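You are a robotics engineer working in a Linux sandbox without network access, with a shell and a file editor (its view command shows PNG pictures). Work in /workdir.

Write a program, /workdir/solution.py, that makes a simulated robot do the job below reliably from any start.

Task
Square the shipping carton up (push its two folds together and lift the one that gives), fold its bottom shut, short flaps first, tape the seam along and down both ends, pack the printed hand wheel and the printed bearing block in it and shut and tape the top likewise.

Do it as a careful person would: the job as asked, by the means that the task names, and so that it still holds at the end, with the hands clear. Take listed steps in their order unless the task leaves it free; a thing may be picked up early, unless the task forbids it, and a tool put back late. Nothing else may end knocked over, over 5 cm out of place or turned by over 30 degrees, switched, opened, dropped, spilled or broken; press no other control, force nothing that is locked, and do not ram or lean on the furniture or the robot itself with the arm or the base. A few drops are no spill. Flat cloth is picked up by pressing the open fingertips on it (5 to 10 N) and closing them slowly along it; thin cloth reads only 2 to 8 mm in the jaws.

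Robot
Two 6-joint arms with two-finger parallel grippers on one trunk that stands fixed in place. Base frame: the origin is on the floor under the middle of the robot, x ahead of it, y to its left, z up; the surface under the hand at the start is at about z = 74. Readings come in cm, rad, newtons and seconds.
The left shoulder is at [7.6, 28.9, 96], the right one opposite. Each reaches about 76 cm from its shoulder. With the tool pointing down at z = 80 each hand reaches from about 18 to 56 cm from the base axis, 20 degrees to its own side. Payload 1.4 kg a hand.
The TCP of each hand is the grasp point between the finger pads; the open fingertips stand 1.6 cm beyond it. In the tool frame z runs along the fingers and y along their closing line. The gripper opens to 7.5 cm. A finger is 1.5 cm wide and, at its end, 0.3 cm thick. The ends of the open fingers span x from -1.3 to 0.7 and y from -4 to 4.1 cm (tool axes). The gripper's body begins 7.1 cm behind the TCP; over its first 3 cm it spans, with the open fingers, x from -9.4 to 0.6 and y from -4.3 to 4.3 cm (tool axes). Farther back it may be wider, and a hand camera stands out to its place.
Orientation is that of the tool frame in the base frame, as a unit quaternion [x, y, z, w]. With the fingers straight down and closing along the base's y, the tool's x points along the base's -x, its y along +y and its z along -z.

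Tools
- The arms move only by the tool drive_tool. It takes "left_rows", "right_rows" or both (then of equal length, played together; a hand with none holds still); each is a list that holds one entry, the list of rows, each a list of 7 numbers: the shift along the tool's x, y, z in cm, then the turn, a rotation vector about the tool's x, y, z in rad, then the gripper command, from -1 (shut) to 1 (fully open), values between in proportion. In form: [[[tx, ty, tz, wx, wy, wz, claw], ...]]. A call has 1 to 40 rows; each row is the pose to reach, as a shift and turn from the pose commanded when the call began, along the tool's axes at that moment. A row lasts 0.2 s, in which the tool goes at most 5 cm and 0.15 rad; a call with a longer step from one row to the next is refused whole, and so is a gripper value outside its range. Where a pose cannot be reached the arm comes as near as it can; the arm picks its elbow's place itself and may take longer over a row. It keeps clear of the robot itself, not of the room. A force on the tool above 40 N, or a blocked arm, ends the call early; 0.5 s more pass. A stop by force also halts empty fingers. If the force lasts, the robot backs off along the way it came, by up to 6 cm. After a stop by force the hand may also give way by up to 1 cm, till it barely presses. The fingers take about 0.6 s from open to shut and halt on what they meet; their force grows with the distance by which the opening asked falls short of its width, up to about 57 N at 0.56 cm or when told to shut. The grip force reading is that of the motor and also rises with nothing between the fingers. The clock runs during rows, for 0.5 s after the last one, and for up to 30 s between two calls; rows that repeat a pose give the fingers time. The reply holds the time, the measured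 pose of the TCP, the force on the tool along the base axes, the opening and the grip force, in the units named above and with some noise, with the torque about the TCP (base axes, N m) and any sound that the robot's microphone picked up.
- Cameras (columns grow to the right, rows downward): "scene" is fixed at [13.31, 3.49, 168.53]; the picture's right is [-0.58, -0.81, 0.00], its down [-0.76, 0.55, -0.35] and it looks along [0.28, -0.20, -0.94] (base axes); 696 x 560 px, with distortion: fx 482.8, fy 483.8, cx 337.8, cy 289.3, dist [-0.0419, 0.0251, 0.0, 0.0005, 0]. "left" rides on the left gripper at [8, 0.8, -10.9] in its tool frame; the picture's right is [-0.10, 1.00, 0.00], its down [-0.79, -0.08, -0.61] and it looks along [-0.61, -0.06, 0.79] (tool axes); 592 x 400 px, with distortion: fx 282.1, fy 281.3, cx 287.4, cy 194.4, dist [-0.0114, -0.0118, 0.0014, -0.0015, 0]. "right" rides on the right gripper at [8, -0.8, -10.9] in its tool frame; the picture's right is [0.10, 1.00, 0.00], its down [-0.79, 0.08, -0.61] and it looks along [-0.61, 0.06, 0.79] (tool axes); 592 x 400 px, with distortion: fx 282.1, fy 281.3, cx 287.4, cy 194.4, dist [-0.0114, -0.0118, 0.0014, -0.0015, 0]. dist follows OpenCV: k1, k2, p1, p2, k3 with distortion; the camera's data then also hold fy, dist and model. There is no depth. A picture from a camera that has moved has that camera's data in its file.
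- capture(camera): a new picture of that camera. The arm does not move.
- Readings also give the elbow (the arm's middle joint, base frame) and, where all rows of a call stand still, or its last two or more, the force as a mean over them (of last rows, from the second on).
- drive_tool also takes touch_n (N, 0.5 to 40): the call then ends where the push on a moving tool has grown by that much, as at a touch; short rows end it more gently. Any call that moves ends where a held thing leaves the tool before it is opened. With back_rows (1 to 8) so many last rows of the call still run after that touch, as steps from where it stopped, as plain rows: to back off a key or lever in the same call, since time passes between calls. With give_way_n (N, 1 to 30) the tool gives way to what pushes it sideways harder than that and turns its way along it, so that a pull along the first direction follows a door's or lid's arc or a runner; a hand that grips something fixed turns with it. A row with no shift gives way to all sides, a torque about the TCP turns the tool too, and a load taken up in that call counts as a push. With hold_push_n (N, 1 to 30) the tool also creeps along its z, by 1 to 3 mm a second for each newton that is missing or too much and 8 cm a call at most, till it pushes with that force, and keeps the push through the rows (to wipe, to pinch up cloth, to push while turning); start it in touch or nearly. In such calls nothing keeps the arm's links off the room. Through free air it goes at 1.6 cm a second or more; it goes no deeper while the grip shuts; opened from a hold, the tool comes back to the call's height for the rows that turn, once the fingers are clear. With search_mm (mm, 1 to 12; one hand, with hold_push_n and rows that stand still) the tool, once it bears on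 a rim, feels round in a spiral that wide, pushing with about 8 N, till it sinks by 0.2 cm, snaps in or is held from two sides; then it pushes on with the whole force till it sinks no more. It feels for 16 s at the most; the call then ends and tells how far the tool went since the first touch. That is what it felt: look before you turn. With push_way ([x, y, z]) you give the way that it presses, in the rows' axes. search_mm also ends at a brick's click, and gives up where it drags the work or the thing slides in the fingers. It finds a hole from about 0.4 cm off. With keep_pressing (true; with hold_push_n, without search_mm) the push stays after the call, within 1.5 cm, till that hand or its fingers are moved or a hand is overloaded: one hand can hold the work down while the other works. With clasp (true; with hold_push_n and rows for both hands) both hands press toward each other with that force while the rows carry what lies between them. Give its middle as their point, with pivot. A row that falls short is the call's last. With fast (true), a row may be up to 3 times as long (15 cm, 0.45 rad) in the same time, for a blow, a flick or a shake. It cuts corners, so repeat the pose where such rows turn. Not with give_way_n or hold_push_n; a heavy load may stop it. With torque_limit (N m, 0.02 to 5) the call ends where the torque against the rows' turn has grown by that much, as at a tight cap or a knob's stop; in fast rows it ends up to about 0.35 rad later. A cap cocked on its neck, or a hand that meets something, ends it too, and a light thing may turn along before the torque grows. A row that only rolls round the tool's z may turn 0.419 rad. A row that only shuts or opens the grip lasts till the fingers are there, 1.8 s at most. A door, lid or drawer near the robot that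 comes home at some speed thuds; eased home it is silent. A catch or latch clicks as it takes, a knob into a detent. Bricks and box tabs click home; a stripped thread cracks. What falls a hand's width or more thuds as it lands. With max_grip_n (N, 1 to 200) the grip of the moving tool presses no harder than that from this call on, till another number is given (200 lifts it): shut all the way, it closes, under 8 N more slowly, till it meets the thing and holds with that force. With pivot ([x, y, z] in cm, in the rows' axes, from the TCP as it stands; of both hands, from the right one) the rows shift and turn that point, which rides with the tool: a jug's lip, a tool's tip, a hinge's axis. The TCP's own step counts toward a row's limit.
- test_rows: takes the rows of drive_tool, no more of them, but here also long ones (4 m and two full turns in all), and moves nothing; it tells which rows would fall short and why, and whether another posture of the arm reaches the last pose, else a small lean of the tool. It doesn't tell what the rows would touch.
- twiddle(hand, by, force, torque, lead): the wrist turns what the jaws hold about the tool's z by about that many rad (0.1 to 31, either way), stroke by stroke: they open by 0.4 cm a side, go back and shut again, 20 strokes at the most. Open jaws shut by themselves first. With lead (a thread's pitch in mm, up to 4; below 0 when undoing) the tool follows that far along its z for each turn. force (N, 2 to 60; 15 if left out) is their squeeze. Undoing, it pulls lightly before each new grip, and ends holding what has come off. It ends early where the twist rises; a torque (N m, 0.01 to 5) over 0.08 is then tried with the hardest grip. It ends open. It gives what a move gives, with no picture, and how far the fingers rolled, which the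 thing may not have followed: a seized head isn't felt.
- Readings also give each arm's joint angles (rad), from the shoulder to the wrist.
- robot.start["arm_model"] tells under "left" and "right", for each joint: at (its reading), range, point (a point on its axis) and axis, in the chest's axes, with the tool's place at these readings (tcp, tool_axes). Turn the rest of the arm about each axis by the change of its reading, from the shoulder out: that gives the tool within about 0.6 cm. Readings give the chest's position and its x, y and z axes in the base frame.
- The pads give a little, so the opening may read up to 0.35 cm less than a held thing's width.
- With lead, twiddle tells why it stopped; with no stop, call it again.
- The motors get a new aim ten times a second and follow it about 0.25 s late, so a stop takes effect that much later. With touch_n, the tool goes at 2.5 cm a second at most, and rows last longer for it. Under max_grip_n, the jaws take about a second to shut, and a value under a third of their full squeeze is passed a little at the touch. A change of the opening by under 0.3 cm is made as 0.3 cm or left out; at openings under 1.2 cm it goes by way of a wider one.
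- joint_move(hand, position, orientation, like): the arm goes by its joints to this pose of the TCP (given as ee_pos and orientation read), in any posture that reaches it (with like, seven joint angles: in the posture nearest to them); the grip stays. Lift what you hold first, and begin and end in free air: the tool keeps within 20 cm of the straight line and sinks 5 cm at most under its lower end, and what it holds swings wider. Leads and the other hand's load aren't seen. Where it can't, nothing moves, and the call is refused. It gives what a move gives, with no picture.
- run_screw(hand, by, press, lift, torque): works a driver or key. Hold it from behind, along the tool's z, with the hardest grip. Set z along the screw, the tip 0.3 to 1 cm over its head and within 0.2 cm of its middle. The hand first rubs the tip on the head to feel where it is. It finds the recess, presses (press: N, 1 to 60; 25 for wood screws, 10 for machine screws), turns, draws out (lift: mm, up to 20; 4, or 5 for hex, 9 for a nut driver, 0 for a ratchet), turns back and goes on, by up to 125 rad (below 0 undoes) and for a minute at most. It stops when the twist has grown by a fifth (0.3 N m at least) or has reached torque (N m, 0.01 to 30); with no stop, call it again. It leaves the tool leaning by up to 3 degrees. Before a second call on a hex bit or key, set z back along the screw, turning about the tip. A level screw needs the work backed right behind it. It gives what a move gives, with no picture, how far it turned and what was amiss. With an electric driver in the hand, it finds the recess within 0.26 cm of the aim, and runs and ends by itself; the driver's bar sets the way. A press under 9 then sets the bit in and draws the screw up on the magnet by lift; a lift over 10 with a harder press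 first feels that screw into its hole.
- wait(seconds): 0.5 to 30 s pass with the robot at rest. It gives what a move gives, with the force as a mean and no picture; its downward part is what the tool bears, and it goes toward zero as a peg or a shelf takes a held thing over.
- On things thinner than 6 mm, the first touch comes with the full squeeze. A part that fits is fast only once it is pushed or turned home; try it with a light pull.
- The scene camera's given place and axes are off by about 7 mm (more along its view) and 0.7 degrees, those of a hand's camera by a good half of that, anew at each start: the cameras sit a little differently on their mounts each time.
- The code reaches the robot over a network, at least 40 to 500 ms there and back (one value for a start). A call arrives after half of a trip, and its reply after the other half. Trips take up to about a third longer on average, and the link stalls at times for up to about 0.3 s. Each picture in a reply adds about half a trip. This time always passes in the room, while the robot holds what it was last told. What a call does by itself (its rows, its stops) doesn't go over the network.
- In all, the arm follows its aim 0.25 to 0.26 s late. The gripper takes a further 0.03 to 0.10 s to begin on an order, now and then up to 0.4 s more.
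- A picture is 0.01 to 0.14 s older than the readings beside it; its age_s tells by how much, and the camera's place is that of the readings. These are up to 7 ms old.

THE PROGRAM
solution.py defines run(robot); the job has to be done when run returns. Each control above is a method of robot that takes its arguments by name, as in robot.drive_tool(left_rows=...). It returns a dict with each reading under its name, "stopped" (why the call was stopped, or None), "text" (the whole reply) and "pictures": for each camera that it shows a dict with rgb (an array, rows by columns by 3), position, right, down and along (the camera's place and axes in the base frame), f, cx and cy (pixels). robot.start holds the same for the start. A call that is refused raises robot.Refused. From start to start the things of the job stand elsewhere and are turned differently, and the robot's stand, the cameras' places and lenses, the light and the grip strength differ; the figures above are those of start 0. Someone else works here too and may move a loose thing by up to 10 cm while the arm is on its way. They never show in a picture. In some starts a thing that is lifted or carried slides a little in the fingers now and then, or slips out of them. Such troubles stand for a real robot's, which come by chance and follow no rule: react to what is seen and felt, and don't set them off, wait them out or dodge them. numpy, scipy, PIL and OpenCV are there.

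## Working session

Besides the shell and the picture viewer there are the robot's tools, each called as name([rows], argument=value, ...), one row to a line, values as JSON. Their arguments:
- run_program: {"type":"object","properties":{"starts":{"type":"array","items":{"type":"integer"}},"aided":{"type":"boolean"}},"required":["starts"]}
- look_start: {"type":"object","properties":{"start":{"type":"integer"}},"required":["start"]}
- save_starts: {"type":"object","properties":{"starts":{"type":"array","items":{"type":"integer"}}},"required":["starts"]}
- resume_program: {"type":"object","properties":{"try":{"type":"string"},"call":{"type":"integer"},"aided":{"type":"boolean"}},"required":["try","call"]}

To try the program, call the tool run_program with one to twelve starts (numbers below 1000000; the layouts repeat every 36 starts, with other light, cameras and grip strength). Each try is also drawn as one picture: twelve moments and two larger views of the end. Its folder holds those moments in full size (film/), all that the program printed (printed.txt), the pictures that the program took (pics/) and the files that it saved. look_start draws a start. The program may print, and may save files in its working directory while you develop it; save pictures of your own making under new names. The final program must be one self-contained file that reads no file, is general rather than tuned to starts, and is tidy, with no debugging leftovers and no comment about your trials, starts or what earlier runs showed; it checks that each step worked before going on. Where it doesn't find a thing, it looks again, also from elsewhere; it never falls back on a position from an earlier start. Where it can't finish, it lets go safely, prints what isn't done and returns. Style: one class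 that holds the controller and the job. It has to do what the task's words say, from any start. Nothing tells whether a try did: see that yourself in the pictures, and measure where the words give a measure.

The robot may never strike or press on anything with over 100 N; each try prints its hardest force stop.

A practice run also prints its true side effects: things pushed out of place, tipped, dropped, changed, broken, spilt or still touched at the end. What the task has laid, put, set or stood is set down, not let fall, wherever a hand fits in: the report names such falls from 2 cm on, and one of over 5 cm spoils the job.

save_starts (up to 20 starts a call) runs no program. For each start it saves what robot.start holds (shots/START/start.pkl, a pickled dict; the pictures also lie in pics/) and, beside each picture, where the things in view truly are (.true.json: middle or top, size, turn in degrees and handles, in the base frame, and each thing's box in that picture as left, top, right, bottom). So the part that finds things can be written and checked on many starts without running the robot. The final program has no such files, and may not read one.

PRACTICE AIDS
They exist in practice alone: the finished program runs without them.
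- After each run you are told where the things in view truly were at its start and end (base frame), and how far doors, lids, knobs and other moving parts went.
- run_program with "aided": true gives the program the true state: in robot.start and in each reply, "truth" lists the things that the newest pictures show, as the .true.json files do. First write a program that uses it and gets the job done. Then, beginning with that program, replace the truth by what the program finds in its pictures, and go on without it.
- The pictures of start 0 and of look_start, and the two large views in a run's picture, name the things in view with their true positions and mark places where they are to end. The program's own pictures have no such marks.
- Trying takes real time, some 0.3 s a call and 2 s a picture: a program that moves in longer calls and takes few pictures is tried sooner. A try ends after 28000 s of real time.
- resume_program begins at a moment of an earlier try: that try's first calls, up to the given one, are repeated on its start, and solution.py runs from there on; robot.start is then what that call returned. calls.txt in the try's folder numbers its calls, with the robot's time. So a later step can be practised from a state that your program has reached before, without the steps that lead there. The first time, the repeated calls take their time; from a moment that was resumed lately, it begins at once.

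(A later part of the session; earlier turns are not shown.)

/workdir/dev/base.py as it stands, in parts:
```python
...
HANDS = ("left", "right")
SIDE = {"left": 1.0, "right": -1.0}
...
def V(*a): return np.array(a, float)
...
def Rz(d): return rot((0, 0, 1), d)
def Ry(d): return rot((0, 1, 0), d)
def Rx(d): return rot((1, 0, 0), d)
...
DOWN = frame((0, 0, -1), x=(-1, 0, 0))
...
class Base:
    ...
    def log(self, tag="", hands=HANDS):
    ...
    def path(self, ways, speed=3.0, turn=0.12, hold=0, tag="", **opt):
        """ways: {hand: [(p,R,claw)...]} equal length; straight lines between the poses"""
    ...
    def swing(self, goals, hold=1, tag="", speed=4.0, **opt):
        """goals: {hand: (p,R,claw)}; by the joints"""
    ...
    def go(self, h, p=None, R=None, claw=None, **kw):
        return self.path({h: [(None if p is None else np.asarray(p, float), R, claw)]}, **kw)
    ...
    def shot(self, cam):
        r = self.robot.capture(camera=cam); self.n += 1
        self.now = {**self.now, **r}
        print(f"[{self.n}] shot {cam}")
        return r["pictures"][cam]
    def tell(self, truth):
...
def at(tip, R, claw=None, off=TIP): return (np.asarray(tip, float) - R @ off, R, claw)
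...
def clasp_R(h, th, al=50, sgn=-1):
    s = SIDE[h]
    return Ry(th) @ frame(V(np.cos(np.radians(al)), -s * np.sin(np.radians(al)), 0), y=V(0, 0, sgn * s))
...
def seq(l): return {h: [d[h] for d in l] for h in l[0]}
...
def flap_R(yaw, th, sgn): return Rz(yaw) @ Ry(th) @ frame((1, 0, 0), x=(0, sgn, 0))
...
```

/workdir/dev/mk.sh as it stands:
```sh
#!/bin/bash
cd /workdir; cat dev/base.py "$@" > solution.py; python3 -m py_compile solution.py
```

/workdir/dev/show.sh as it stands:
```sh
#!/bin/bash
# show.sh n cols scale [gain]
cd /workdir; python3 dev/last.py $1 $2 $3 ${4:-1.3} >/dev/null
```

resume_program(try="runs/018_start27", call=51, aided=true)

```text
start 27: the program ran to its end; ended at 100 s after 19 calls; force stops 0; side effects: none; picture: runs/019_start27/film.png
truly, at the start (base frame, cm): shipping carton middle [43.2, -5.5, 74.2], turned -90.0 degrees; printed hand wheel middle [33.0, 9.2, 75.5], turned 38.0 degrees; shipping carton inside top [39.0, -5.5, 81.8], turned -90.0 degrees; printed bearing block middle [57.3, 16.7, 75.7], turned 49.0 degrees; shipping carton back bottom flap middle [34.6, -20.5, 75.1], turned to 0.0 degrees (shut 90.0, open 0.0); shipping carton front bottom flap middle [34.6, -5.5, 74.2], turned to 0.0 degrees (shut 90.0, open 0.0); shipping carton left bottom flap middle [35.0, -2.5, 74.8], turned to 0.0 degrees (shut 90.0, open 0.0); shipping carton back wall middle [43.2, -20.5, 75.1], turned to 178.0 degrees (shut 90.0, open 0.0); shipping carton left wall middle [43.2, -2.5, 74.8], turned to 2.0 degrees (shut 90.0, open 0.0); shipping carton back top flap middle [51.8, -20.5, 75.1], turned to 0.0 degrees (shut 90.0, open 0.0); shipping carton front top flap middle [51.8, -5.5, 74.2], turned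 to 0.0 degrees (shut 90.0, open 0.0); shipping carton left top flap middle [51.4, -2.5, 74.8], turned to 0.0 degrees (shut 90.0, open 0.0); red tape gun middle [46.6, -44.1, 76.9], turned 10.0 degrees
truly, at the end (base frame, cm): shipping carton middle [36.5, -6.8, 86.4], turned -90.0 degrees; printed hand wheel middle [33.0, 9.2, 75.5], turned 38.0 degrees; shipping carton inside top [44.2, -6.9, 90.6], turned -90.0 degrees; printed bearing block middle [57.3, 16.7, 75.7], turned 49.0 degrees; shipping carton back bottom flap middle [50.8, -12.3, 95.0], turned to 1.3 degrees (shut 90.0, open 0.0); shipping carton right bottom flap middle [43.6, -20.2, 94.6], turned to -0.1 degrees (shut 90.0, open 0.0); shipping carton back wall middle [50.8, -12.3, 86.4], turned to 111.2 degrees (shut 90.0, open 0.0); shipping carton front bottom flap middle [36.6, -6.8, 95.0], turned to 1.3 degrees (shut 90.0, open 0.0); shipping carton left bottom flap middle [43.8, 1.1, 94.6], turned to 0.0 degrees (shut 90.0, open 0.0); shipping carton right wall middle [43.6, -20.2, 86.4], turned to 68.8 degrees (shut 90.0, open 0.0); shipping carton left wall middle [43.8, 1.1, 86.4], turned to 68.8 degrees (shut 90.0, open 0.0); shipping carton left top flap middle [43.8, 1.1, 78.2], turned to 0.0 degrees (shut 90.0, open 0.0); shipping carton back top flap middle [50.8, -12.3, 77.8], turned to -0.0 degrees (shut 90.0, open 0.0); shipping carton right top flap middle [43.6, -20.2, 78.2], turned to -0.0 degrees (shut 90.0, open 0.0); shipping carton front top flap middle [36.6, -6.8, 77.8], turned to 1.6 degrees (shut 90.0, open 0.0); carton leaflet middle [76.6, -15.0, 87.3], turned -90.0 degrees
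truly, parts that move: shipping carton back bottom flap turns from 90 (shut) to 0 (open) degrees: 0 at the start, -7.6 to 19.4 on the way, 1.3 at the end; shipping carton front bottom flap turns from 90 (shut) to 0 (open) degrees: 0 at the start, 0 to 5.5 on the way, 1.3 at the end; shipping carton left bottom flap turns from 90 (shut) to 0 (open) degrees: 0 at the start, 0 to 0 on the way, 0 at the end; shipping carton back wall turns from 90 (shut) to 0 (open) degrees: 178 at the start, 91.4 to 178 on the way, 111.2 at the end; shipping carton left wall turns from 90 (shut) to 0 (open) degrees: 2 at the start, 2 to 88.6 on the way, 68.8 at the end; shipping carton back top flap turns from 90 (shut) to 0 (open) degrees: 0 at the start, 0 to 0 on the way, -0 at the end; shipping carton front top flap turns from 90 (shut) to 0 (open) degrees: 0 at the start, 0 to 4.6 on the way, 1.6 at the end; shipping carton left top flap turns from 90 (shut) to 0 (open) degrees: 0 at the start, 0 to 0 on the way, 0 at the end
9  1. ] w=5.6 g=0.0
      truth: C@[47.5, -6.9, 74.2] y-94.0 t0 bW=99 lW=81 rW=81 b_b=6 l_b=0 r_b=-0 f_b=1 l_t=0 b_t=0 r_t=-0 f_t=0 red tape gun@[46.6, -44.1, 76.9] y10.0 t0
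[3]  t=81.3 
    r p=[30.53 -8.22 89.9 ] e=[ 0.13 -0.02  0.  ] er=[-0.2 -0.2 -0.3] F=[-0.6 -1.   1.1] w=5.6 g=0.1
      truth: C@[47.5, -6.9, 74.2] y-94.0 t0 bW=99 rW=81 lW=81 b_b=6 r_b=-0 l_b=0 f_b=1 l_t=0 b_t=0 r_t=-0 f_t=0 red tape gun@[46.6, -44.1, 76.9] y10.0 t0
[4] shot right
[5]  t=83.2 
    r p=[37.44 -8.57 89.09] e=[0.04 0.03 0.19] er=[ 0.1 -0.6 -0.5] F=[ 0.1 -1.1  0.8] w=5.6 g=0.0
      truth: C@[47.5, -6.9, 74.2] y-94.0 t0 bW=99 rW=81 lW=81 b_b=6 r_b=-0 l_b=0 f_b=1 b_t=0 r_t=-0 l_t=0 f_t=0 red tape gun@[46.6, -44.1, 76.9] y10.0 t0
[6] shot right
[7] shot scene
[8]  t=87.4 
    r p=[37.51 -8.89 90.26] e=[ 0.11 -0.29  1.36] er=[ 1.8 -3.3 -2.6] F=[ 1.3 -0.3  4. ] w=0.31 g=29.8
      truth: C@[47.5, -6.9, 74.2] y-95.0 t0 bW=102 rW=78 lW=78 b_b=-8 r_b=-0 l_b=0 f_b=1 b_t=0 r_t=-0 l_t=0 f_t=0 red tape gun@[46.6, -44.1, 76.9] y10.0 t0
[9] shot scene
[10]  t=91.7 
    r p=[ 44.93 -12.1  101.12] e=[-0.07 -0.1   0.12] er=[-0.1 -0.3 -0.5] F=[-3.2 -2.4 -2. ] w=0.28 g=29.4
      truth: C@[33.5, -7.3, 87.8] y-90.0 t72 bW=108 rW=72 lW=72 b_b=-3 r_b=-0 l_b=0 f_b=1 b_t=0 l_t=0 r_t=-0 f_t=1
[11] shot scene
[12]  t=93.2 
    r p=[ 47.07 -11.93  99.08] e=[0.07 0.07 0.08] er=[ 0.2 -0.8 -0.2] F=[-4.2 -2.  -2.7] w=0.28 g=29.2
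      truth: C@[35.3, -7.2, 86.1] y-90.0 t74 bW=108 rW=72 lW=72 b_b=-3 r_b=-0 l_b=0 f_b=1 b_t=0 r_t=-0 l_t=0 f_t=1
[13]  t=94.5 
    r p=[ 49.09 -12.17  97.8 ] e=[ 0.09 -0.17  0.3 ] er=[-0.3 -0.8 -0.1] F=[-4.1 -1.4 -2. ] w=0.28 g=29.0
      truth: C@[36.5, -7.2, 86.3] y-90.0 t80 bW=110 rW=70 lW=70 b_b=3 r_b=-0 f_b=1 l_b=0 b_t=0 r_t=-0 l_t=0 f_t=2
[14]  t=95.8 
    r p=[ 50.03 -12.22  96.53] e=[ 0.33 -0.22  0.53] er=[-0.5 -1.5  0.1] F=[-5.  -3.4 -1.5] w=0.28 g=28.8
      truth: C@[36.9, -7.1, 86.3] y-89.0 t86 bW=111 rW=69 lW=69 b_b=7 r_b=-0 f_b=1 l_b=0 b_t=0 r_t=-0 l_t=0 f_t=5
[15] shot scene
[16]  t=97.5 
    r p=[ 49.83 -12.1   96.36] e=[ 0.13 -0.1   0.36] er=[-0.2 -0.6 -0.1] F=[0.7 0.5 1. ] w=3.78 g=0.1
      truth: C@[36.5, -6.8, 86.4] y-90.0 t90 bW=111 rW=69 lW=69 b_b=1 r_b=-0 f_b=1 l_b=0 b_t=-0 r_t=-0 l_t=0 f_t=2
[17] shot scene
[18]  t=99.6 
    r p=[ 48.69 -12.15 101.59] e=[-0.01 -0.15  0.09] er=[ 0.3 -0.1 -0.3] F=[3.8 1.5 0.9] w=3.78 g=0.0
      truth: C@[36.5, -6.8, 86.4] y-90.0 t90 bW=111 rW=69 lW=69 b_b=1 r_b=-0 f_b=1 l_b=0 l_t=0 b_t=-0 r_t=-0 f_t=2
[19] shot scene
```

```bash
cd /workdir; dev/show.sh 8 4 0.9 1.5
```

```text
(no output)
```

View /tmp/a.png

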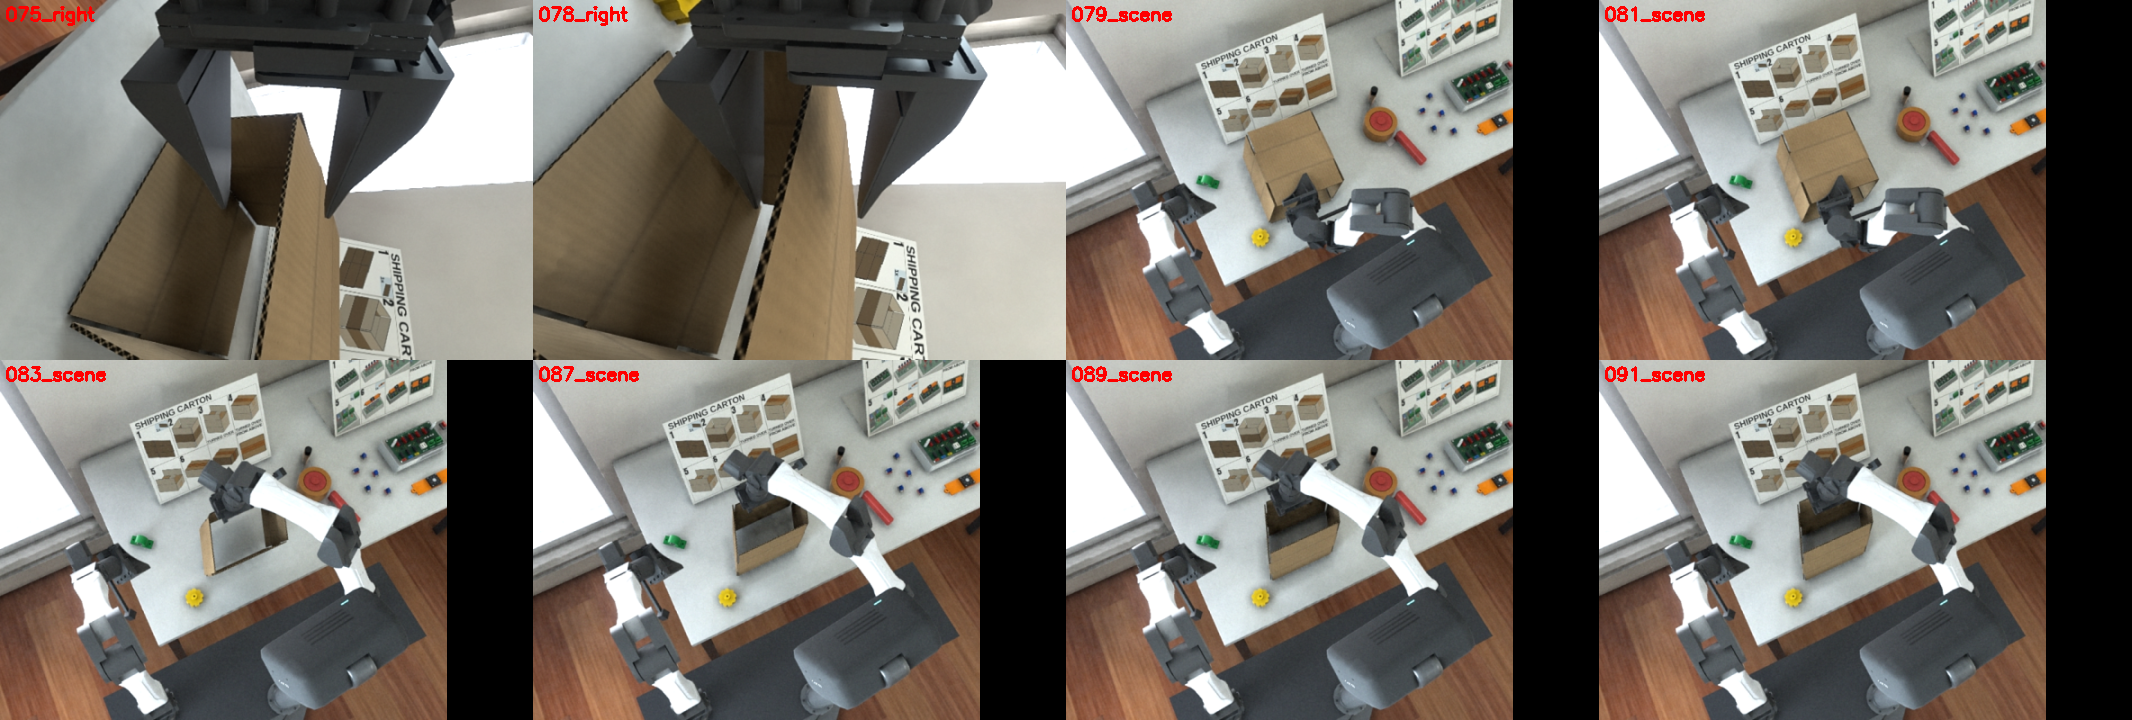

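```bash
cd /workdir; cat > dev/e6.py <<'EOF'
def run(robot):
    b = Base(robot); b.shot("scene"); b.tell(b.now["truth"])
    H = {"left":V(43.8,1.1,90.8),"right":V(43.6,-20.2,90.8)}
    def pose(a, yaw, r=5.5, off=.5, al=30, th=72):
        out={}
        for h in HANDS:
            n=Rz(yaw)@V(0,-SIDE[h],0); s,c=np.sin(np.radians(a)),np.cos(np.radians(a))
            out[h]=at(H[h]+r*(s*n+c*V(0,0,1))+off*(-c*n+s*V(0,0,1)), Rz(yaw)@clasp_R(h,th,al,1), -1)
        return out
    b.path({"right":[(V(45,-14,106),flap_R(0,50,-1))]})
    b.swing({"right":(V(43,-28,104),clasp_R("right",60,35,1),-1),"left":(V(42,12,101),clasp_R("left",60,35,1),-1)},max_grip_n=200)
    b.path(seq([pose(0,-15,off=3)]),hold=1); b.shot("scene")
    for a in range(0,150,15):
        b.path(seq([pose(a,-15*max(0,1-a/75))]),speed=1,hold=1,tag=f"a={a}")
        if a in (45,90,135): b.shot("scene")
    b.path(seq([pose(a,0) for a in (110,90,70,50)]),speed=1,hold=1); b.shot("scene")
    b.path(seq([pose(30,0,r=11)]),speed=2,hold=10); b.shot("scene")
    b.now=robot.wait(seconds=20); b.log()
EOF
dev/mk.sh dev/e6.py; tail -1 runs/019_start27/calls.txt
```

```text
70 99.6 s capture
```

resume_program(try="runs/019_start27", call=70, aided=true)

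```text
start 27: the program ran to its end; ended at 145 s after 23 calls; force stops 0; side effects: post carton left bottom is still touched; post carton right bottom is still touched; post carton front bottom is still touched; picture: runs/020_start27/film.png
truly, at the start (base frame, cm): shipping carton middle [43.2, -5.5, 74.2], turned -90.0 degrees; printed hand wheel middle [33.0, 9.2, 75.5], turned 38.0 degrees; shipping carton inside top [39.0, -5.5, 81.8], turned -90.0 degrees; printed bearing block middle [57.3, 16.7, 75.7], turned 49.0 degrees; shipping carton back bottom flap middle [34.6, -20.5, 75.1], turned to 0.0 degrees (shut 90.0, open 0.0); shipping carton front bottom flap middle [34.6, -5.5, 74.2], turned to 0.0 degrees (shut 90.0, open 0.0); shipping carton left bottom flap middle [35.0, -2.5, 74.8], turned to 0.0 degrees (shut 90.0, open 0.0); shipping carton back wall middle [43.2, -20.5, 75.1], turned to 178.0 degrees (shut 90.0, open 0.0); shipping carton left wall middle [43.2, -2.5, 74.8], turned to 2.0 degrees (shut 90.0, open 0.0); shipping carton back top flap middle [51.8, -20.5, 75.1], turned to 0.0 degrees (shut 90.0, open 0.0); shipping carton front top flap middle [51.8, -5.5, 74.2], turned to 0.0 degrees (shut 90.0, open 0.0); shipping carton left top flap middle [51.4, -2.5, 74.8], turned to 0.0 degrees (shut 90.0, open 0.0); red tape gun middle [46.6, -44.1, 76.9], turned 10.0 degrees
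truly, at the end (base frame, cm): shipping carton middle [37.6, -6.4, 95.8], turned -56.0 degrees; printed hand wheel middle [33.0, 9.2, 75.5], turned 38.0 degrees; shipping carton inside top [43.5, -2.4, 100.9], turned -56.0 degrees; printed bearing block middle [57.3, 16.7, 75.7], turned 49.0 degrees; shipping carton left bottom flap middle [36.5, -3.5, 104.0], turned to 20.8 degrees (shut 90.0, open 0.0); shipping carton right bottom flap middle [49.2, -19.7, 104.1], turned to 6.1 degrees (shut 90.0, open 0.0); shipping carton back bottom flap middle [49.6, -15.3, 104.9], turned to -4.9 degrees (shut 90.0, open 0.0); shipping carton left wall middle [38.0, -1.8, 96.2], turned to 20.5 degrees (shut 90.0, open 0.0); shipping carton right wall middle [49.7, -19.5, 95.9], turned to 20.5 degrees (shut 90.0, open 0.0); shipping carton back wall middle [50.1, -14.8, 96.3], turned to 159.5 degrees (shut 90.0, open 0.0); shipping carton front bottom flap middle [35.1, -8.2, 103.5], turned to -34.7 degrees (shut 90.0, open 0.0); shipping carton right top flap middle [50.1, -19.2, 87.7], turned to -7.3 degrees (shut 90.0, open 0.0); shipping carton left top flap middle [38.7, -1.2, 88.0], turned to 0.0 degrees (shut 90.0, open 0.0); shipping carton back top flap middle [50.8, -14.2, 87.7], turned to 1.2 degrees (shut 90.0, open 0.0); shipping carton front top flap middle [37.5, -6.3, 87.3], turned to -14.6 degrees (shut 90.0, open 0.0); red tape gun middle [46.6, -44.1, 76.9], turned 10.0 degrees
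truly, parts that move: shipping carton back bottom flap turns from 90 (shut) to 0 (open) degrees: 0 at the start, -7.6 to 6.7 on the way, -4.9 at the end; shipping carton front bottom flap turns from 90 (shut) to 0 (open) degrees: 0 at the start, -37.4 to 1.3 on the way, -34.7 at the end; shipping carton left bottom flap turns from 90 (shut) to 0 (open) degrees: 0 at the start, 0 to 28.6 on the way, 20.8 at the end; shipping carton back wall turns from 90 (shut) to 0 (open) degrees: 178 at the start, 99 to 178 on the way, 159.5 at the end; shipping carton left wall turns from 90 (shut) to 0 (open) degrees: 2 at the start, 2 to 81 on the way, 20.5 at the end; shipping carton back top flap turns from 90 (shut) to 0 (open) degrees: 0 at the start, 0 to 1.3 on the way, 1.2 at the end; shipping carton front top flap turns from 90 (shut) to 0 (open) degrees: 0 at the start, -36.2 to 4.6 on the way, -14.6 at the end; shipping carton left top flap turns from 90 (shut) to 0 (open) degrees: 0 at the start, 0 to 0 on the way, 0 at the end
t90 rW=26 lW=26 bW=154 l_b=28 r_b=4 f_b=-32 b_b=-2 r_t=-0 b_t=1 l_t=0 f_t=-5 red tape gun@[46.6, -44.1, 76.9] y10.0 t0
[14] shot scene
[15] a=105 t=116.3 
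    l p=[44.71 -3.78 92.54] e=[ 1.29 -0.5   1.51] er=[-1.9 -3.5  0.6] F=[ 0.2  4.2 10.1] w=0.0 g=44.3
    r p=[ 44.89 -16.82  91.9 ] e=[ 1.67 -1.    0.87] er=[-2.7 -4.8 -2.1] F=[-0.5 -8.   6.5] w=0.0 g=44.6
      truth: C@[40.7, -6.1, 85.9] y-61.0 t82 lW=21 rW=21 bW=159 l_b=27 r_b=3 f_b=-34 b_b=-2 r_t=-0 b_t=1 l_t=0 f_t=-29 red tape gun@[46.6, -44.1, 76.9] y10.0 t0
[16] a=120 t=117.6 
    l p=[44.74 -3.91 91.39] e=[ 1.32 -1.06  1.73] er=[-3.2 -3.7  0.2] F=[ 0.3  2.  10. ] w=0.0 g=44.3
    r p=[ 45.16 -16.46  91.29] e=[ 1.94 -0.21  1.63] er=[-0.6 -5.8 -0.4] F=[-2.  -7.1 16. ] w=0.0 g=44.3
      truth: C@[40.7, -5.8, 85.9] y-59.0 t80 lW=14 bW=166 rW=14 l_b=25 b_b=-2 r_b=3 f_b=-37 l_t=0 r_t=-8 b_t=1 f_t=-30 red tape gun@[46.6, -44.1, 76.9] y10.0 t0
[17] a=135 t=118.8 
    l p=[44.9  -3.86 90.54] e=[ 1.48 -1.78  2.1 ] er=[-4.9 -4.2 -0.1] F=[ 0.3  2.4 10.6] w=0.0 g=44.0
    r p=[ 45.77 -15.99  90.79] e=[2.55 1.03 2.35] er=[ 2.5 -7.8  1.4] F=[-3.1 -3.  17.7] w=0.0 g=43.9
      truth: C@[41.0, -5.2, 85.8] y-55.0 t76 bW=168 lW=12 rW=12 b_b=-3 r_b=4 l_b=23 f_b=-37 l_t=0 r_t=-24 f_t=-36 b_t=1 red tape gun@[46.6, -44.1, 76.9] y10.0 t0
[18] shot scene
[19]  t=121.5 
    l p=[43.62 -2.04 95.93] e=[ 0.2  -0.31  0.04] er=[-0.6 -0.6  0.3] F=[-0.2 -0.1 -1. ] w=0.0 g=44.6
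    r p=[ 42.79 -17.68  95.53] e=[-0.43 -0.31 -0.36] er=[-1.5  0.6  0.1] F=[-4.2  0.1 -3.7] w=0.0 g=44.5
      truth: C@[37.2, -7.0, 90.1] y-55.0 t83 lW=22 rW=22 bW=158 l_b=16 r_b=6 b_b=-5 f_b=-35 r_t=-7 l_t=0 b_t=1 f_t=-15 red tape gun@[46.6, -44.1, 76.9] y10.0 t0
[20] shot scene
[21]  t=124.8 
    l p=[ 43.31  -2.72 101.81] e=[-0.11  0.19  0.06] er=[-0.  -0.4 -0.1] F=[-1.3  3.6  0.5] w=0.0 g=44.7
    r p=[ 42.92 -16.81 101.41] e=[-0.3  -0.62 -0.34] er=[-1.9  0.1 -0.3] F=[-1.4 -2.3 -3.4] w=0.0 g=44.2
      truth: C@[37.5, -6.4, 95.8] y-56.0 t83 lW=21 rW=21 bW=159 l_b=21 r_b=6 b_b=-5 f_b=-35 r_t=-7 l_t=0 b_t=1 f_t=-15 red tape gun@[46.6, -44.1, 76.9] y10.0 t0
[22] shot scene
[22]  t=145.5 
    l p=[ 43.3   -2.75 101.81] e=[-0.12  0.16  0.06] er=[ 0.  -0.3 -0.1] F=[-0.7  2.8  1.3] w=0.0 g=44.3
    r p=[ 42.94 -16.8  101.43] e=[-0.28 -0.61 -0.32] er=[-2.   0.1 -0.1] F=[-0.4 -2.1 -2.2] w=0.0 g=44.1
      truth: C@[37.6, -6.4, 95.8] y-56.0 t83 lW=20 rW=20 bW=160 l_b=21 r_b=6 b_b=-5 f_b=-35 r_t=-7 l_t=0 b_t=1 f_t=-15 red tape gun@[46.6, -44.1, 76.9] y10.0 t0
```

```bash
cd /workdir; dev/show.sh 6 3 0.9 1.5; cat $(ls -d runs/* | tail -1)/printed.txt | cut -c1-130 | head -48
```

```text
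[1] shot scene
      truth: C@[36.5, -6.8, 86.4] y-90.0 t90 bW=111 rW=69 lW=69 b_b=1 r_b=-0 f_b=1 l_b=0 l_t=0 b_t=-0 r_t=-0 f_t=2
[2]  t=101.0 
    r p=[ 44.96 -13.9  106.07] e=[-0.04  0.1   0.07] er=[-0.2 -0.2 -0.4] F=[3.  2.1 2.8] w=3.78 g=0.0
      truth: C@[36.5, -6.8, 86.4] y-90.0 t90 lW=69 rW=69 bW=111 b_b=1 r_b=-0 f_b=1 l_b=0 l_t=0 r_t=-0 b_t=-0 f_t=2
[3]  t=104.8 
    r p=[ 42.91 -27.88 104.18] e=[-0.09  0.12  0.18] er=[-0.3 -0.3 -0.2] F=[ 3.  -0.3  1.6] w=0.0 g=44.6
    l p=[ 41.97  11.85 100.95] e=[-0.03 -0.15 -0.05] er=[-0.5 -0.1 -0. ] F=[ 1.9 -0.8  0.2] w=0.0 g=44.9
      truth: C@[36.5, -6.8, 86.4] y-90.0 t90 lW=69 rW=69 bW=111 r_b=-0 l_b=0 b_b=1 f_b=1 l_t=0 r_t=-0 f_t=2 b_t=-0 red tape gun@[4
[4]  t=106.3 
    l p=[44.46  5.06 97.48] e=[-0.02 -0.06  0.  ] er=[-0.5 -0.2  0.2] F=[-1.2  0.9 -0.6] w=0.0 g=44.4
    r p=[ 42.12 -23.98  97.7 ] e=[-0.06  0.04  0.22] er=[-0.  -0.4  0.3] F=[-0.6 -0.9  1.2] w=0.0 g=44.3
      truth: C@[36.5, -6.8, 86.4] y-90.0 t90 rW=69 lW=69 bW=111 l_b=0 r_b=-0 f_b=1 b_b=1 r_t=-0 l_t=0 f_t=2 b_t=-0 red tape gun@[4
[5] shot scene
[6] a=0 t=107.8 
    l p=[43.72  2.83 97.47] e=[-0.11  0.12 -0.01] er=[-0.1 -0.2  0. ] F=[1.7 0.4 1.6] w=0.0 g=44.3
    r p=[ 42.73 -21.61  97.57] e=[-0.1  -0.    0.09] er=[-0.3 -0.4  0.1] F=[-2.7 -1.7  0.2] w=0.0 g=44.6
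      truth: C@[36.4, -7.4, 86.4] y-90.0 t90 rW=70 lW=70 bW=110 r_b=3 l_b=4 f_b=1 b_b=1 r_t=-0 l_t=0 b_t=0 f_t=1 red tape gun@[46.
[7] a=15 t=109.0 
    l p=[43.39  1.83 97.39] e=[-0.06  0.53 -0.03] er=[1.2 0.  0.3] F=[1.6 1.5 1.5] w=0.0 g=44.7
    r p=[ 43.2  -20.63  97.47] e=[-0.   -0.39  0.05] er=[-1.3 -0.4 -0.8] F=[-1.8 -3.1  0. ] w=0.0 g=44.8
      truth: C@[37.0, -8.1, 86.4] y-86.0 t90 rW=69 lW=69 bW=111 r_b=10 l_b=10 f_b=-1 b_b=-1 r_t=-0 l_t=0 b_t=1 f_t=1 red tape gun@
[8] a=30 t=110.2 
    l p=[43.35  0.47 97.13] e=[0.12 0.55 0.14] er=[ 0.8 -0.6  0.6] F=[-1.4  4.7  4.6] w=0.0 g=44.7
    r p=[ 43.51 -19.49  97.06] e=[ 0.09 -0.59  0.07] er=[-2.  -0.5 -1.2] F=[-1.5 -4.4  1.6] w=0.0 g=44.4
      truth: C@[38.5, -8.9, 86.4] y-72.0 t90 lW=58 rW=58 bW=122 l_b=13 r_b=11 f_b=-5 b_b=-4 r_t=-0 l_t=0 f_t=0 b_t=1 red tape gun@
[9] a=45 t=111.4 
    l p=[43.44 -0.64 96.66] e=[0.28 0.68 0.44] er=[ 1.  -1.2  0.6] F=[-3.7  7.   5.1] w=0.0 g=44.7
    r p=[ 43.98 -18.6   96.57] e=[ 0.5  -0.9   0.35] er=[-2.5 -1.6 -1.7] F=[-1.  -6.3  4.4] w=0.0 g=44.3
      truth: C@[39.1, -8.4, 86.4] y-67.0 t90 lW=49 rW=49 bW=131 l_b=18 r_b=10 f_b=-11 b_b=-5 r_t=-0 l_t=0 f_t=-2 b_t=1 red tape gu
[10] shot scene
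[11] a=60 t=112.7 
    l p=[43.64 -1.88 95.68] e=[0.4  0.45 0.52] er=[ 0.4 -1.4  0.5] F=[-0.6  4.1  5.9] w=0.0 g=44.4
    r p=[ 44.28 -17.66  95.61] e=[ 0.88 -0.93  0.45] er=[-2.7 -2.8 -1.9] F=[ 1.4 -6.4  4.4] w=0.0 g=44.4
      truth: C@[39.1, -7.5, 86.4] y-63.0 t90 lW=38 rW=38 bW=142 l_b=24 r_b=8 f_b=-19 b_b=-5 r_t=-0 l_t=0 f_t=-2 b_t=1 red tape gun
[12] a=75 t=113.8 
    l p=[43.9  -2.85 94.39] e=[0.48 0.17 0.51] er=[ 0.1 -1.6  0.6] F=[-2.4  5.   4.4] w=0.0 g=44.2
    r p=[ 44.25 -17.29  94.38] e=[ 1.03 -1.21  0.5 ] er=[-3.2 -3.  -2.5] F=[ 1.5 -7.6  6.9] w=0.0 g=44.6
      truth: C@[39.0, -7.1, 86.4] y-61.0 t90 lW=30 rW=30 bW=150 l_b=28 r_b=6 f_b=-24 b_b=-4 r_t=-0 l_t=0 b_t=1 f_t=-1 red tape gun
[13] a=90 t=115.0 
    l p=[44.5  -3.45 93.64] e=[ 1.08 -0.11  1.16] er=[-0.7 -2.8  0.7] F=[0.1 4.1 7.6] w=0.0 g=44.6
    r p=[ 44.5  -17.17  93.12] e=[ 1.28 -1.41  0.64] er=[-3.7 -3.7 -2.6] F=[ 2.7 -8.5  9.4] w=0.0 g=44.4
      truth: C@[39.4, -6.8, 86.4] y-61.0 t90 rW=26 lW=26 bW=154 l_b=28 r_b=4 f_b=-32 b_b=-2 r_t=-0 b_t=1 l_t=0 f_t=-5 red tape gun
[14] shot scene
[15] a=105 t=116.3 
    l p=[44.71 -3.78 92.54] e=[ 1.29 -0.5   1.51] er=[-1.9 -3.5  0.6] F=[ 0.2  4.2 10.1] w=0.0 g=44.3
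    r p=[ 44.89 -16.82  91.9 ] e=[ 1.67 -1.    0.87] er=[-2.7 -4.8 -2.1] F=[-0.5 -8.   6.5] w=0.0 g=44.6
      truth: C@[40.7, -6.1, 85.9] y-61.0 t82 lW=21 rW=21 bW=159 l_b=27 r_b=3 f_b=-34 b_b=-2 r_t=-0 b_t=1 l_t=0 f_t=-29 red tape gu
```

View /tmp/a.png

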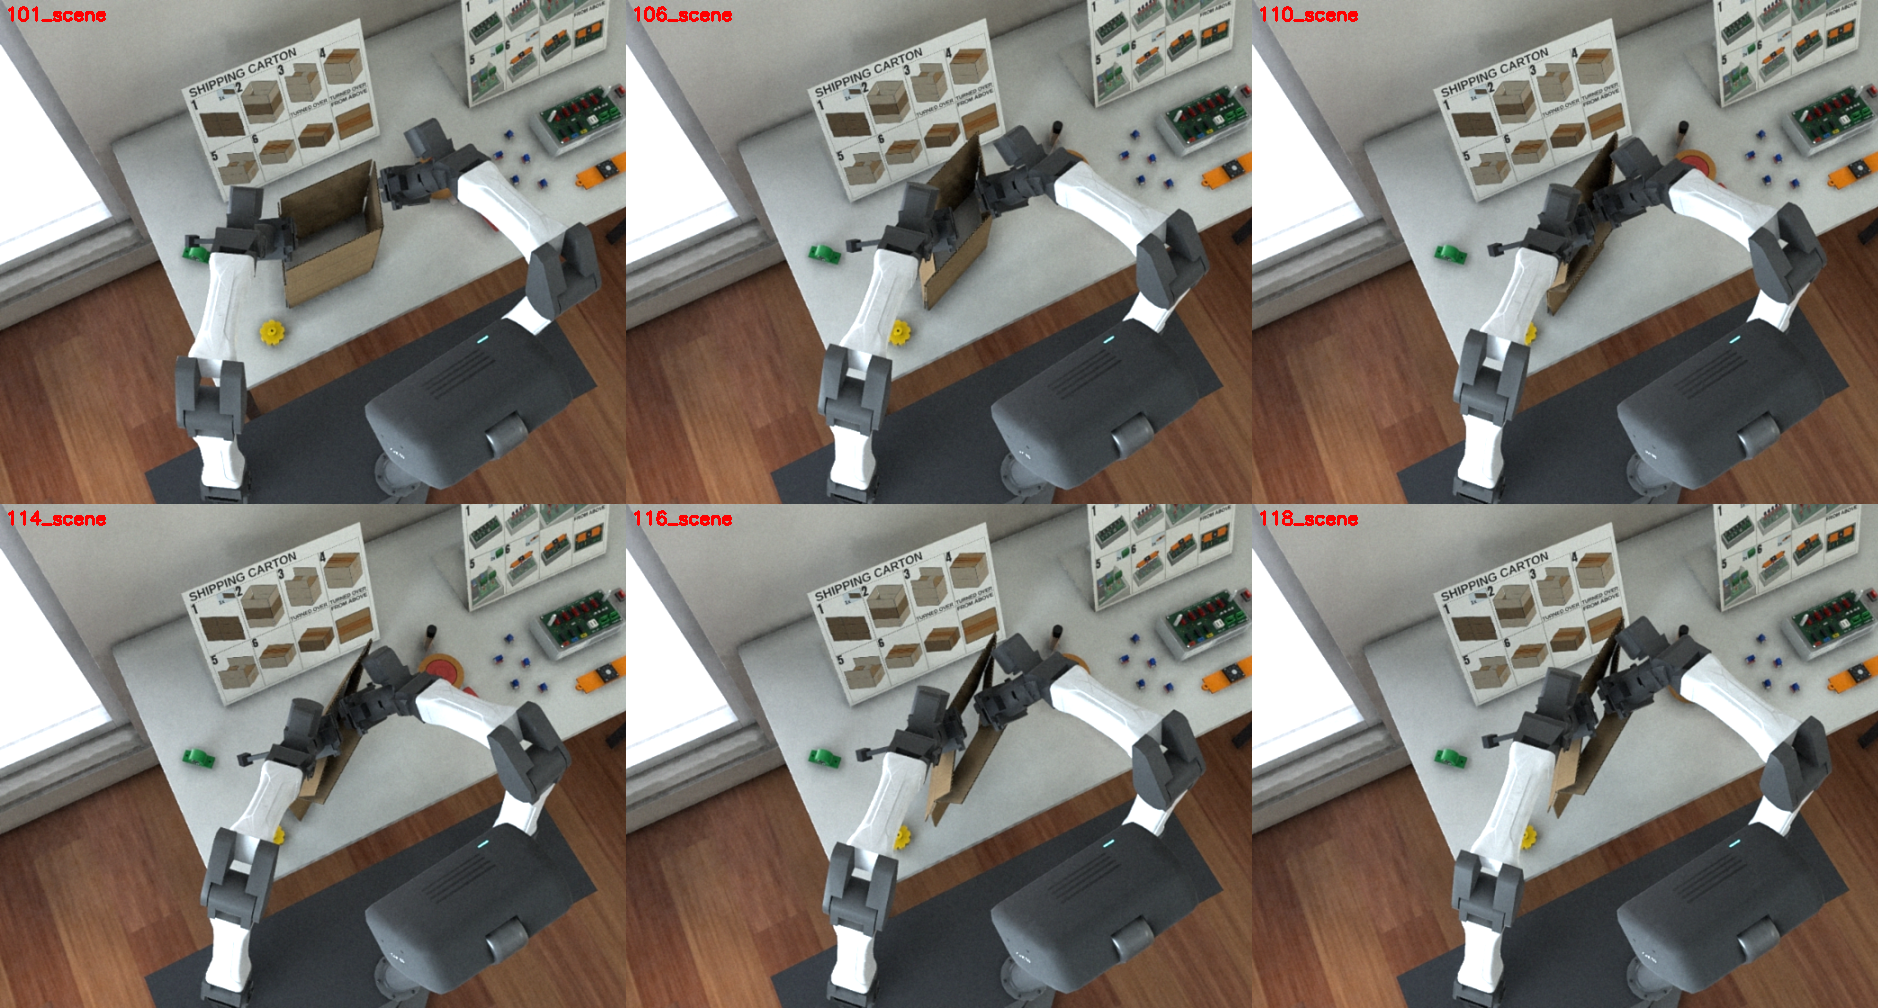

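```bash
cd /workdir; cat > dev/e7.py <<'EOF'
def run(robot):
    b = Base(robot)
    RR = Rx(35) @ Ry(-15) @ DOWN
    def pr(a, r=15.3): return V(42.3,-16.5-r*np.cos(np.radians(a)),75.9+r*np.sin(np.radians(a)))
    b.now=robot.wait(seconds=30); b.log()
    b.now=robot.wait(seconds=30); b.log()
    b.path({"right":[(pr(a,14),RR) for a in (120,110,100,90)]+[(pr(80,16),RR),(pr(70,19),RR),(pr(60,23),RR)]}, speed=1, hold=3)
    b.go("left", b.aim["left"][0]+V(0,5,5))
    b.now=robot.wait(seconds=30); b.log()
EOF
dev/mk.sh dev/e7.py; cat runs/019_start27/calls.txt | sed -n 52,62p
```

```text
52 77.5 s capture
53 79.7 s drive_tool
54 81.3 s drive_tool
55 81.4 s capture
56 83.2 s drive_tool
57 83.2 s capture
58 83.4 s capture
59 87.4 s drive_tool
60 87.4 s capture
61 91.7 s drive_tool
62 91.7 s capture
```

resume_program(try="runs/010_start27", call=28, aided=true)

```text
start 27: the program ran to its end; ended at 142 s after 5 calls; force stops 0; side effects: none; picture: runs/021_start27/film.png
truly, at the start (base frame, cm): shipping carton middle [43.2, -5.5, 74.2], turned -90.0 degrees; printed hand wheel middle [33.0, 9.2, 75.5], turned 38.0 degrees; shipping carton inside top [39.0, -5.5, 81.8], turned -90.0 degrees; printed bearing block middle [57.3, 16.7, 75.7], turned 49.0 degrees; shipping carton back bottom flap middle [34.6, -20.5, 75.1], turned to 0.0 degrees (shut 90.0, open 0.0); shipping carton front bottom flap middle [34.6, -5.5, 74.2], turned to 0.0 degrees (shut 90.0, open 0.0); shipping carton left bottom flap middle [35.0, -2.5, 74.8], turned to 0.0 degrees (shut 90.0, open 0.0); shipping carton back wall middle [43.2, -20.5, 75.1], turned to 178.0 degrees (shut 90.0, open 0.0); shipping carton left wall middle [43.2, -2.5, 74.8], turned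 to 2.0 degrees (shut 90.0, open 0.0); shipping carton back top flap middle [51.8, -20.5, 75.1], turned to 0.0 degrees (shut 90.0, open 0.0); shipping carton front top flap middle [51.8, -5.5, 74.2], turned to 0.0 degrees (shut 90.0, open 0.0); shipping carton left top flap middle [51.4, -2.5, 74.8], turned to 0.0 degrees (shut 90.0, open 0.0); red tape gun middle [46.6, -44.1, 76.9], turned 10.0 degrees
truly, at the end (base frame, cm): shipping carton middle [43.3, -8.0, 74.2], turned -94.0 degrees; printed hand wheel middle [33.0, 9.2, 75.5], turned 38.0 degrees; shipping carton inside top [39.1, -7.7, 81.8], turned -94.0 degrees; printed bearing block middle [57.3, 16.7, 75.7], turned 49.0 degrees; shipping carton left wall middle [44.1, 3.0, 81.9], turned to 92.7 degrees (shut 90.0, open 0.0); shipping carton left bottom flap middle [35.9, 3.6, 81.9], turned to -0.0 degrees (shut 90.0, open 0.0); shipping carton left top flap middle [52.4, 2.4, 81.9], turned to -0.0 degrees (shut 90.0, open 0.0); shipping carton right wall middle [42.6, -18.3, 81.9], turned to 92.7 degrees (shut 90.0, open 0.0); shipping carton right top flap middle [50.8, -18.9, 81.8], turned to 0.0 degrees (shut 90.0, open 0.0); shipping carton right bottom flap middle [34.4, -17.7, 81.8], turned to 0.0 degrees (shut 90.0, open 0.0); shipping carton back wall middle [43.4, -7.3, 89.5], turned to 87.3 degrees (shut 90.0, open 0.0); shipping carton front bottom flap middle [34.7, -7.4, 74.2], turned to 0.3 degrees (shut 90.0, open 0.0); shipping carton back bottom flap middle [34.8, -6.7, 89.5], turned to 0.0 degrees (shut 90.0, open 0.0); shipping carton back top flap middle [52.0, -7.9, 89.5], turned to 0.0 degrees (shut 90.0, open 0.0); red tape gun middle [46.6, -44.1, 76.9], turned 10.0 degrees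; carton leaflet middle [76.6, -15.0, 87.3], turned -90.0 degrees
truly, parts that move: shipping carton back bottom flap turns from 90 (shut) to 0 (open) degrees: 0 at the start, 0 to 0 on the way, 0 at the end; shipping carton front bottom flap turns from 90 (shut) to 0 (open) degrees: 0 at the start, 0 to 0.3 on the way, 0.3 at the end; shipping carton left bottom flap turns from 90 (shut) to 0 (open) degrees: 0 at the start, 0 to 0 on the way, -0 at the end; shipping carton back wall turns from 90 (shut) to 0 (open) degrees: 178 at the start, 45 to 178 on the way, 87.3 at the end; shipping carton left wall turns from 90 (shut) to 0 (open) degrees: 2 at the start, 2 to 135 on the way, 92.7 at the end; shipping carton back top flap turns from 90 (shut) to 0 (open) degrees: 0 at the start, 0 to 0 on the way, 0 at the end; shipping carton front top flap turns from 90 (shut) to 0 (open) degrees: 0 at the start, 0 to 0 on the way, 0 at the end; shipping carton left top flap turns from 90 (shut) to 0 (open) degrees: 0 at the start, 0 to 0 on the way, -0 at the end
[0]  t=73.6 
    l p=[42.75  6.57 75.78] e=[0.   0.02 0.01] er=[-0.3 -0.1 -0.2] F=[ 1.9  7.4 -0.3] w=0.0 g=44.2
    r p=[42.3  -8.3  87.59] e=[0.02 0.08 0.  ] er=[-0.  -0.   0.1] F=[ -2.3 -15.8  16.5] w=0.0 g=44.7
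      truth: C@[43.3, -7.4, 75.0] y-95.0 t5 lW=135 rW=135 bW=45 l_b=-0 r_b=0 b_b=0 f_b=0 l_t=-0 r_t=0 b_t=0 f_t=-0
[0]  t=104.2 
    l p=[42.75  6.57 75.79] e=[0.   0.02 0.02] er=[-0.4  0.  -0.2] F=[ 1.9  7.9 -1.7] w=0.0 g=44.4
    r p=[42.33 -8.29 87.59] e=[0.05 0.09 0.  ] er=[ 0.1 -0.1 -0. ] F=[ -1.6 -14.3  17.1] w=0.0 g=44.7
      truth: C@[43.4, -7.4, 75.0] y-95.0 t5 lW=135 rW=135 bW=45 l_b=-0 r_b=0 b_b=0 f_b=0 l_t=-0 r_t=0 b_t=0 f_t=-0
[1]  t=110.6 
    r p=[ 42.51 -27.16  95.07] e=[ 0.21  0.84 -0.75] er=[ 0.8 -0.3  0.3] F=[-2.7  0.3 -0.2] w=0.0 g=44.2
      truth: C@[43.3, -8.0, 74.2] y-94.0 t0 lW=93 rW=93 bW=87 l_b=-0 f_b=0 r_b=0 b_b=0 l_t=-0 f_t=0 r_t=0 b_t=0 red tape gun@[46.6, -44.1, 76.9] y10.0 t0
[2]  t=111.8 
    l p=[42.55 11.22 80.81] e=[-0.2  -0.33  0.04] er=[-0.2 -1.7 -2. ] F=[-0.4  0.6 -2.3] w=0.0 g=44.7
      truth: C@[43.3, -8.0, 74.2] y-94.0 t0 lW=93 rW=93 bW=87 l_b=-0 r_b=0 f_b=0 b_b=0 l_t=-0 r_t=0 b_t=0 f_t=0 red tape gun@[46.6, -44.1, 76.9] y10.0 t0
[2]  t=142.4 
    l p=[42.6  11.22 80.87] e=[-0.15 -0.33  0.1 ] er=[-0.4 -1.7 -2. ] F=[-0.4  0.1 -1.2] w=0.0 g=44.8
    r p=[ 42.54 -27.18  95.07] e=[ 0.24  0.82 -0.75] er=[ 0.9 -0.3  0.4] F=[-0.1  0.2  0.2] w=0.0 g=44.4
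      truth: C@[43.3, -8.0, 74.2] y-94.0 t0 lW=93 rW=93 bW=87 l_b=-0 r_b=0 f_b=0 b_b=0 l_t=-0 r_t=0 b_t=0 f_t=0 red tape gun@[46.6, -44.1, 76.9] y10.0 t0
```

```bash
cd /workdir; cat > dev/e7.py <<'EOF'
def run(robot):
    b = Base(robot); b.claw["right"]=-1
    H=V(42.5,-8.9,89.5); yaw=-4
    def pose(a,claw=-1):
        R=flap_R(yaw,a,-1); return (H-5.1*R[:,2],R,claw)
    def bend(a,t,back):
        b.path({"right":[pose(x) for x in np.linspace(back,a,6)]},speed=1,hold=1,tag=f"bend {a}")
        if t: b.now=robot.wait(seconds=t); b.log("wait",["right"])
    def free(a,back):
        b.path({"right":[pose(x) for x in np.linspace(a,back,4)]},speed=1,hold=1)
        b.path({"right":[pose(back,0.6)]},hold=5,tag="free")
        b.path({"right":[pose(back,-1)]},hold=5)
    bend(45,0,12); free(45,15)
    bend(45,30,15); free(45,20)
    bend(85,0,20); free(85,35)
    bend(85,30,35); free(85,40)
EOF
dev/mk.sh dev/e7.py
```

```text
(no output)
```

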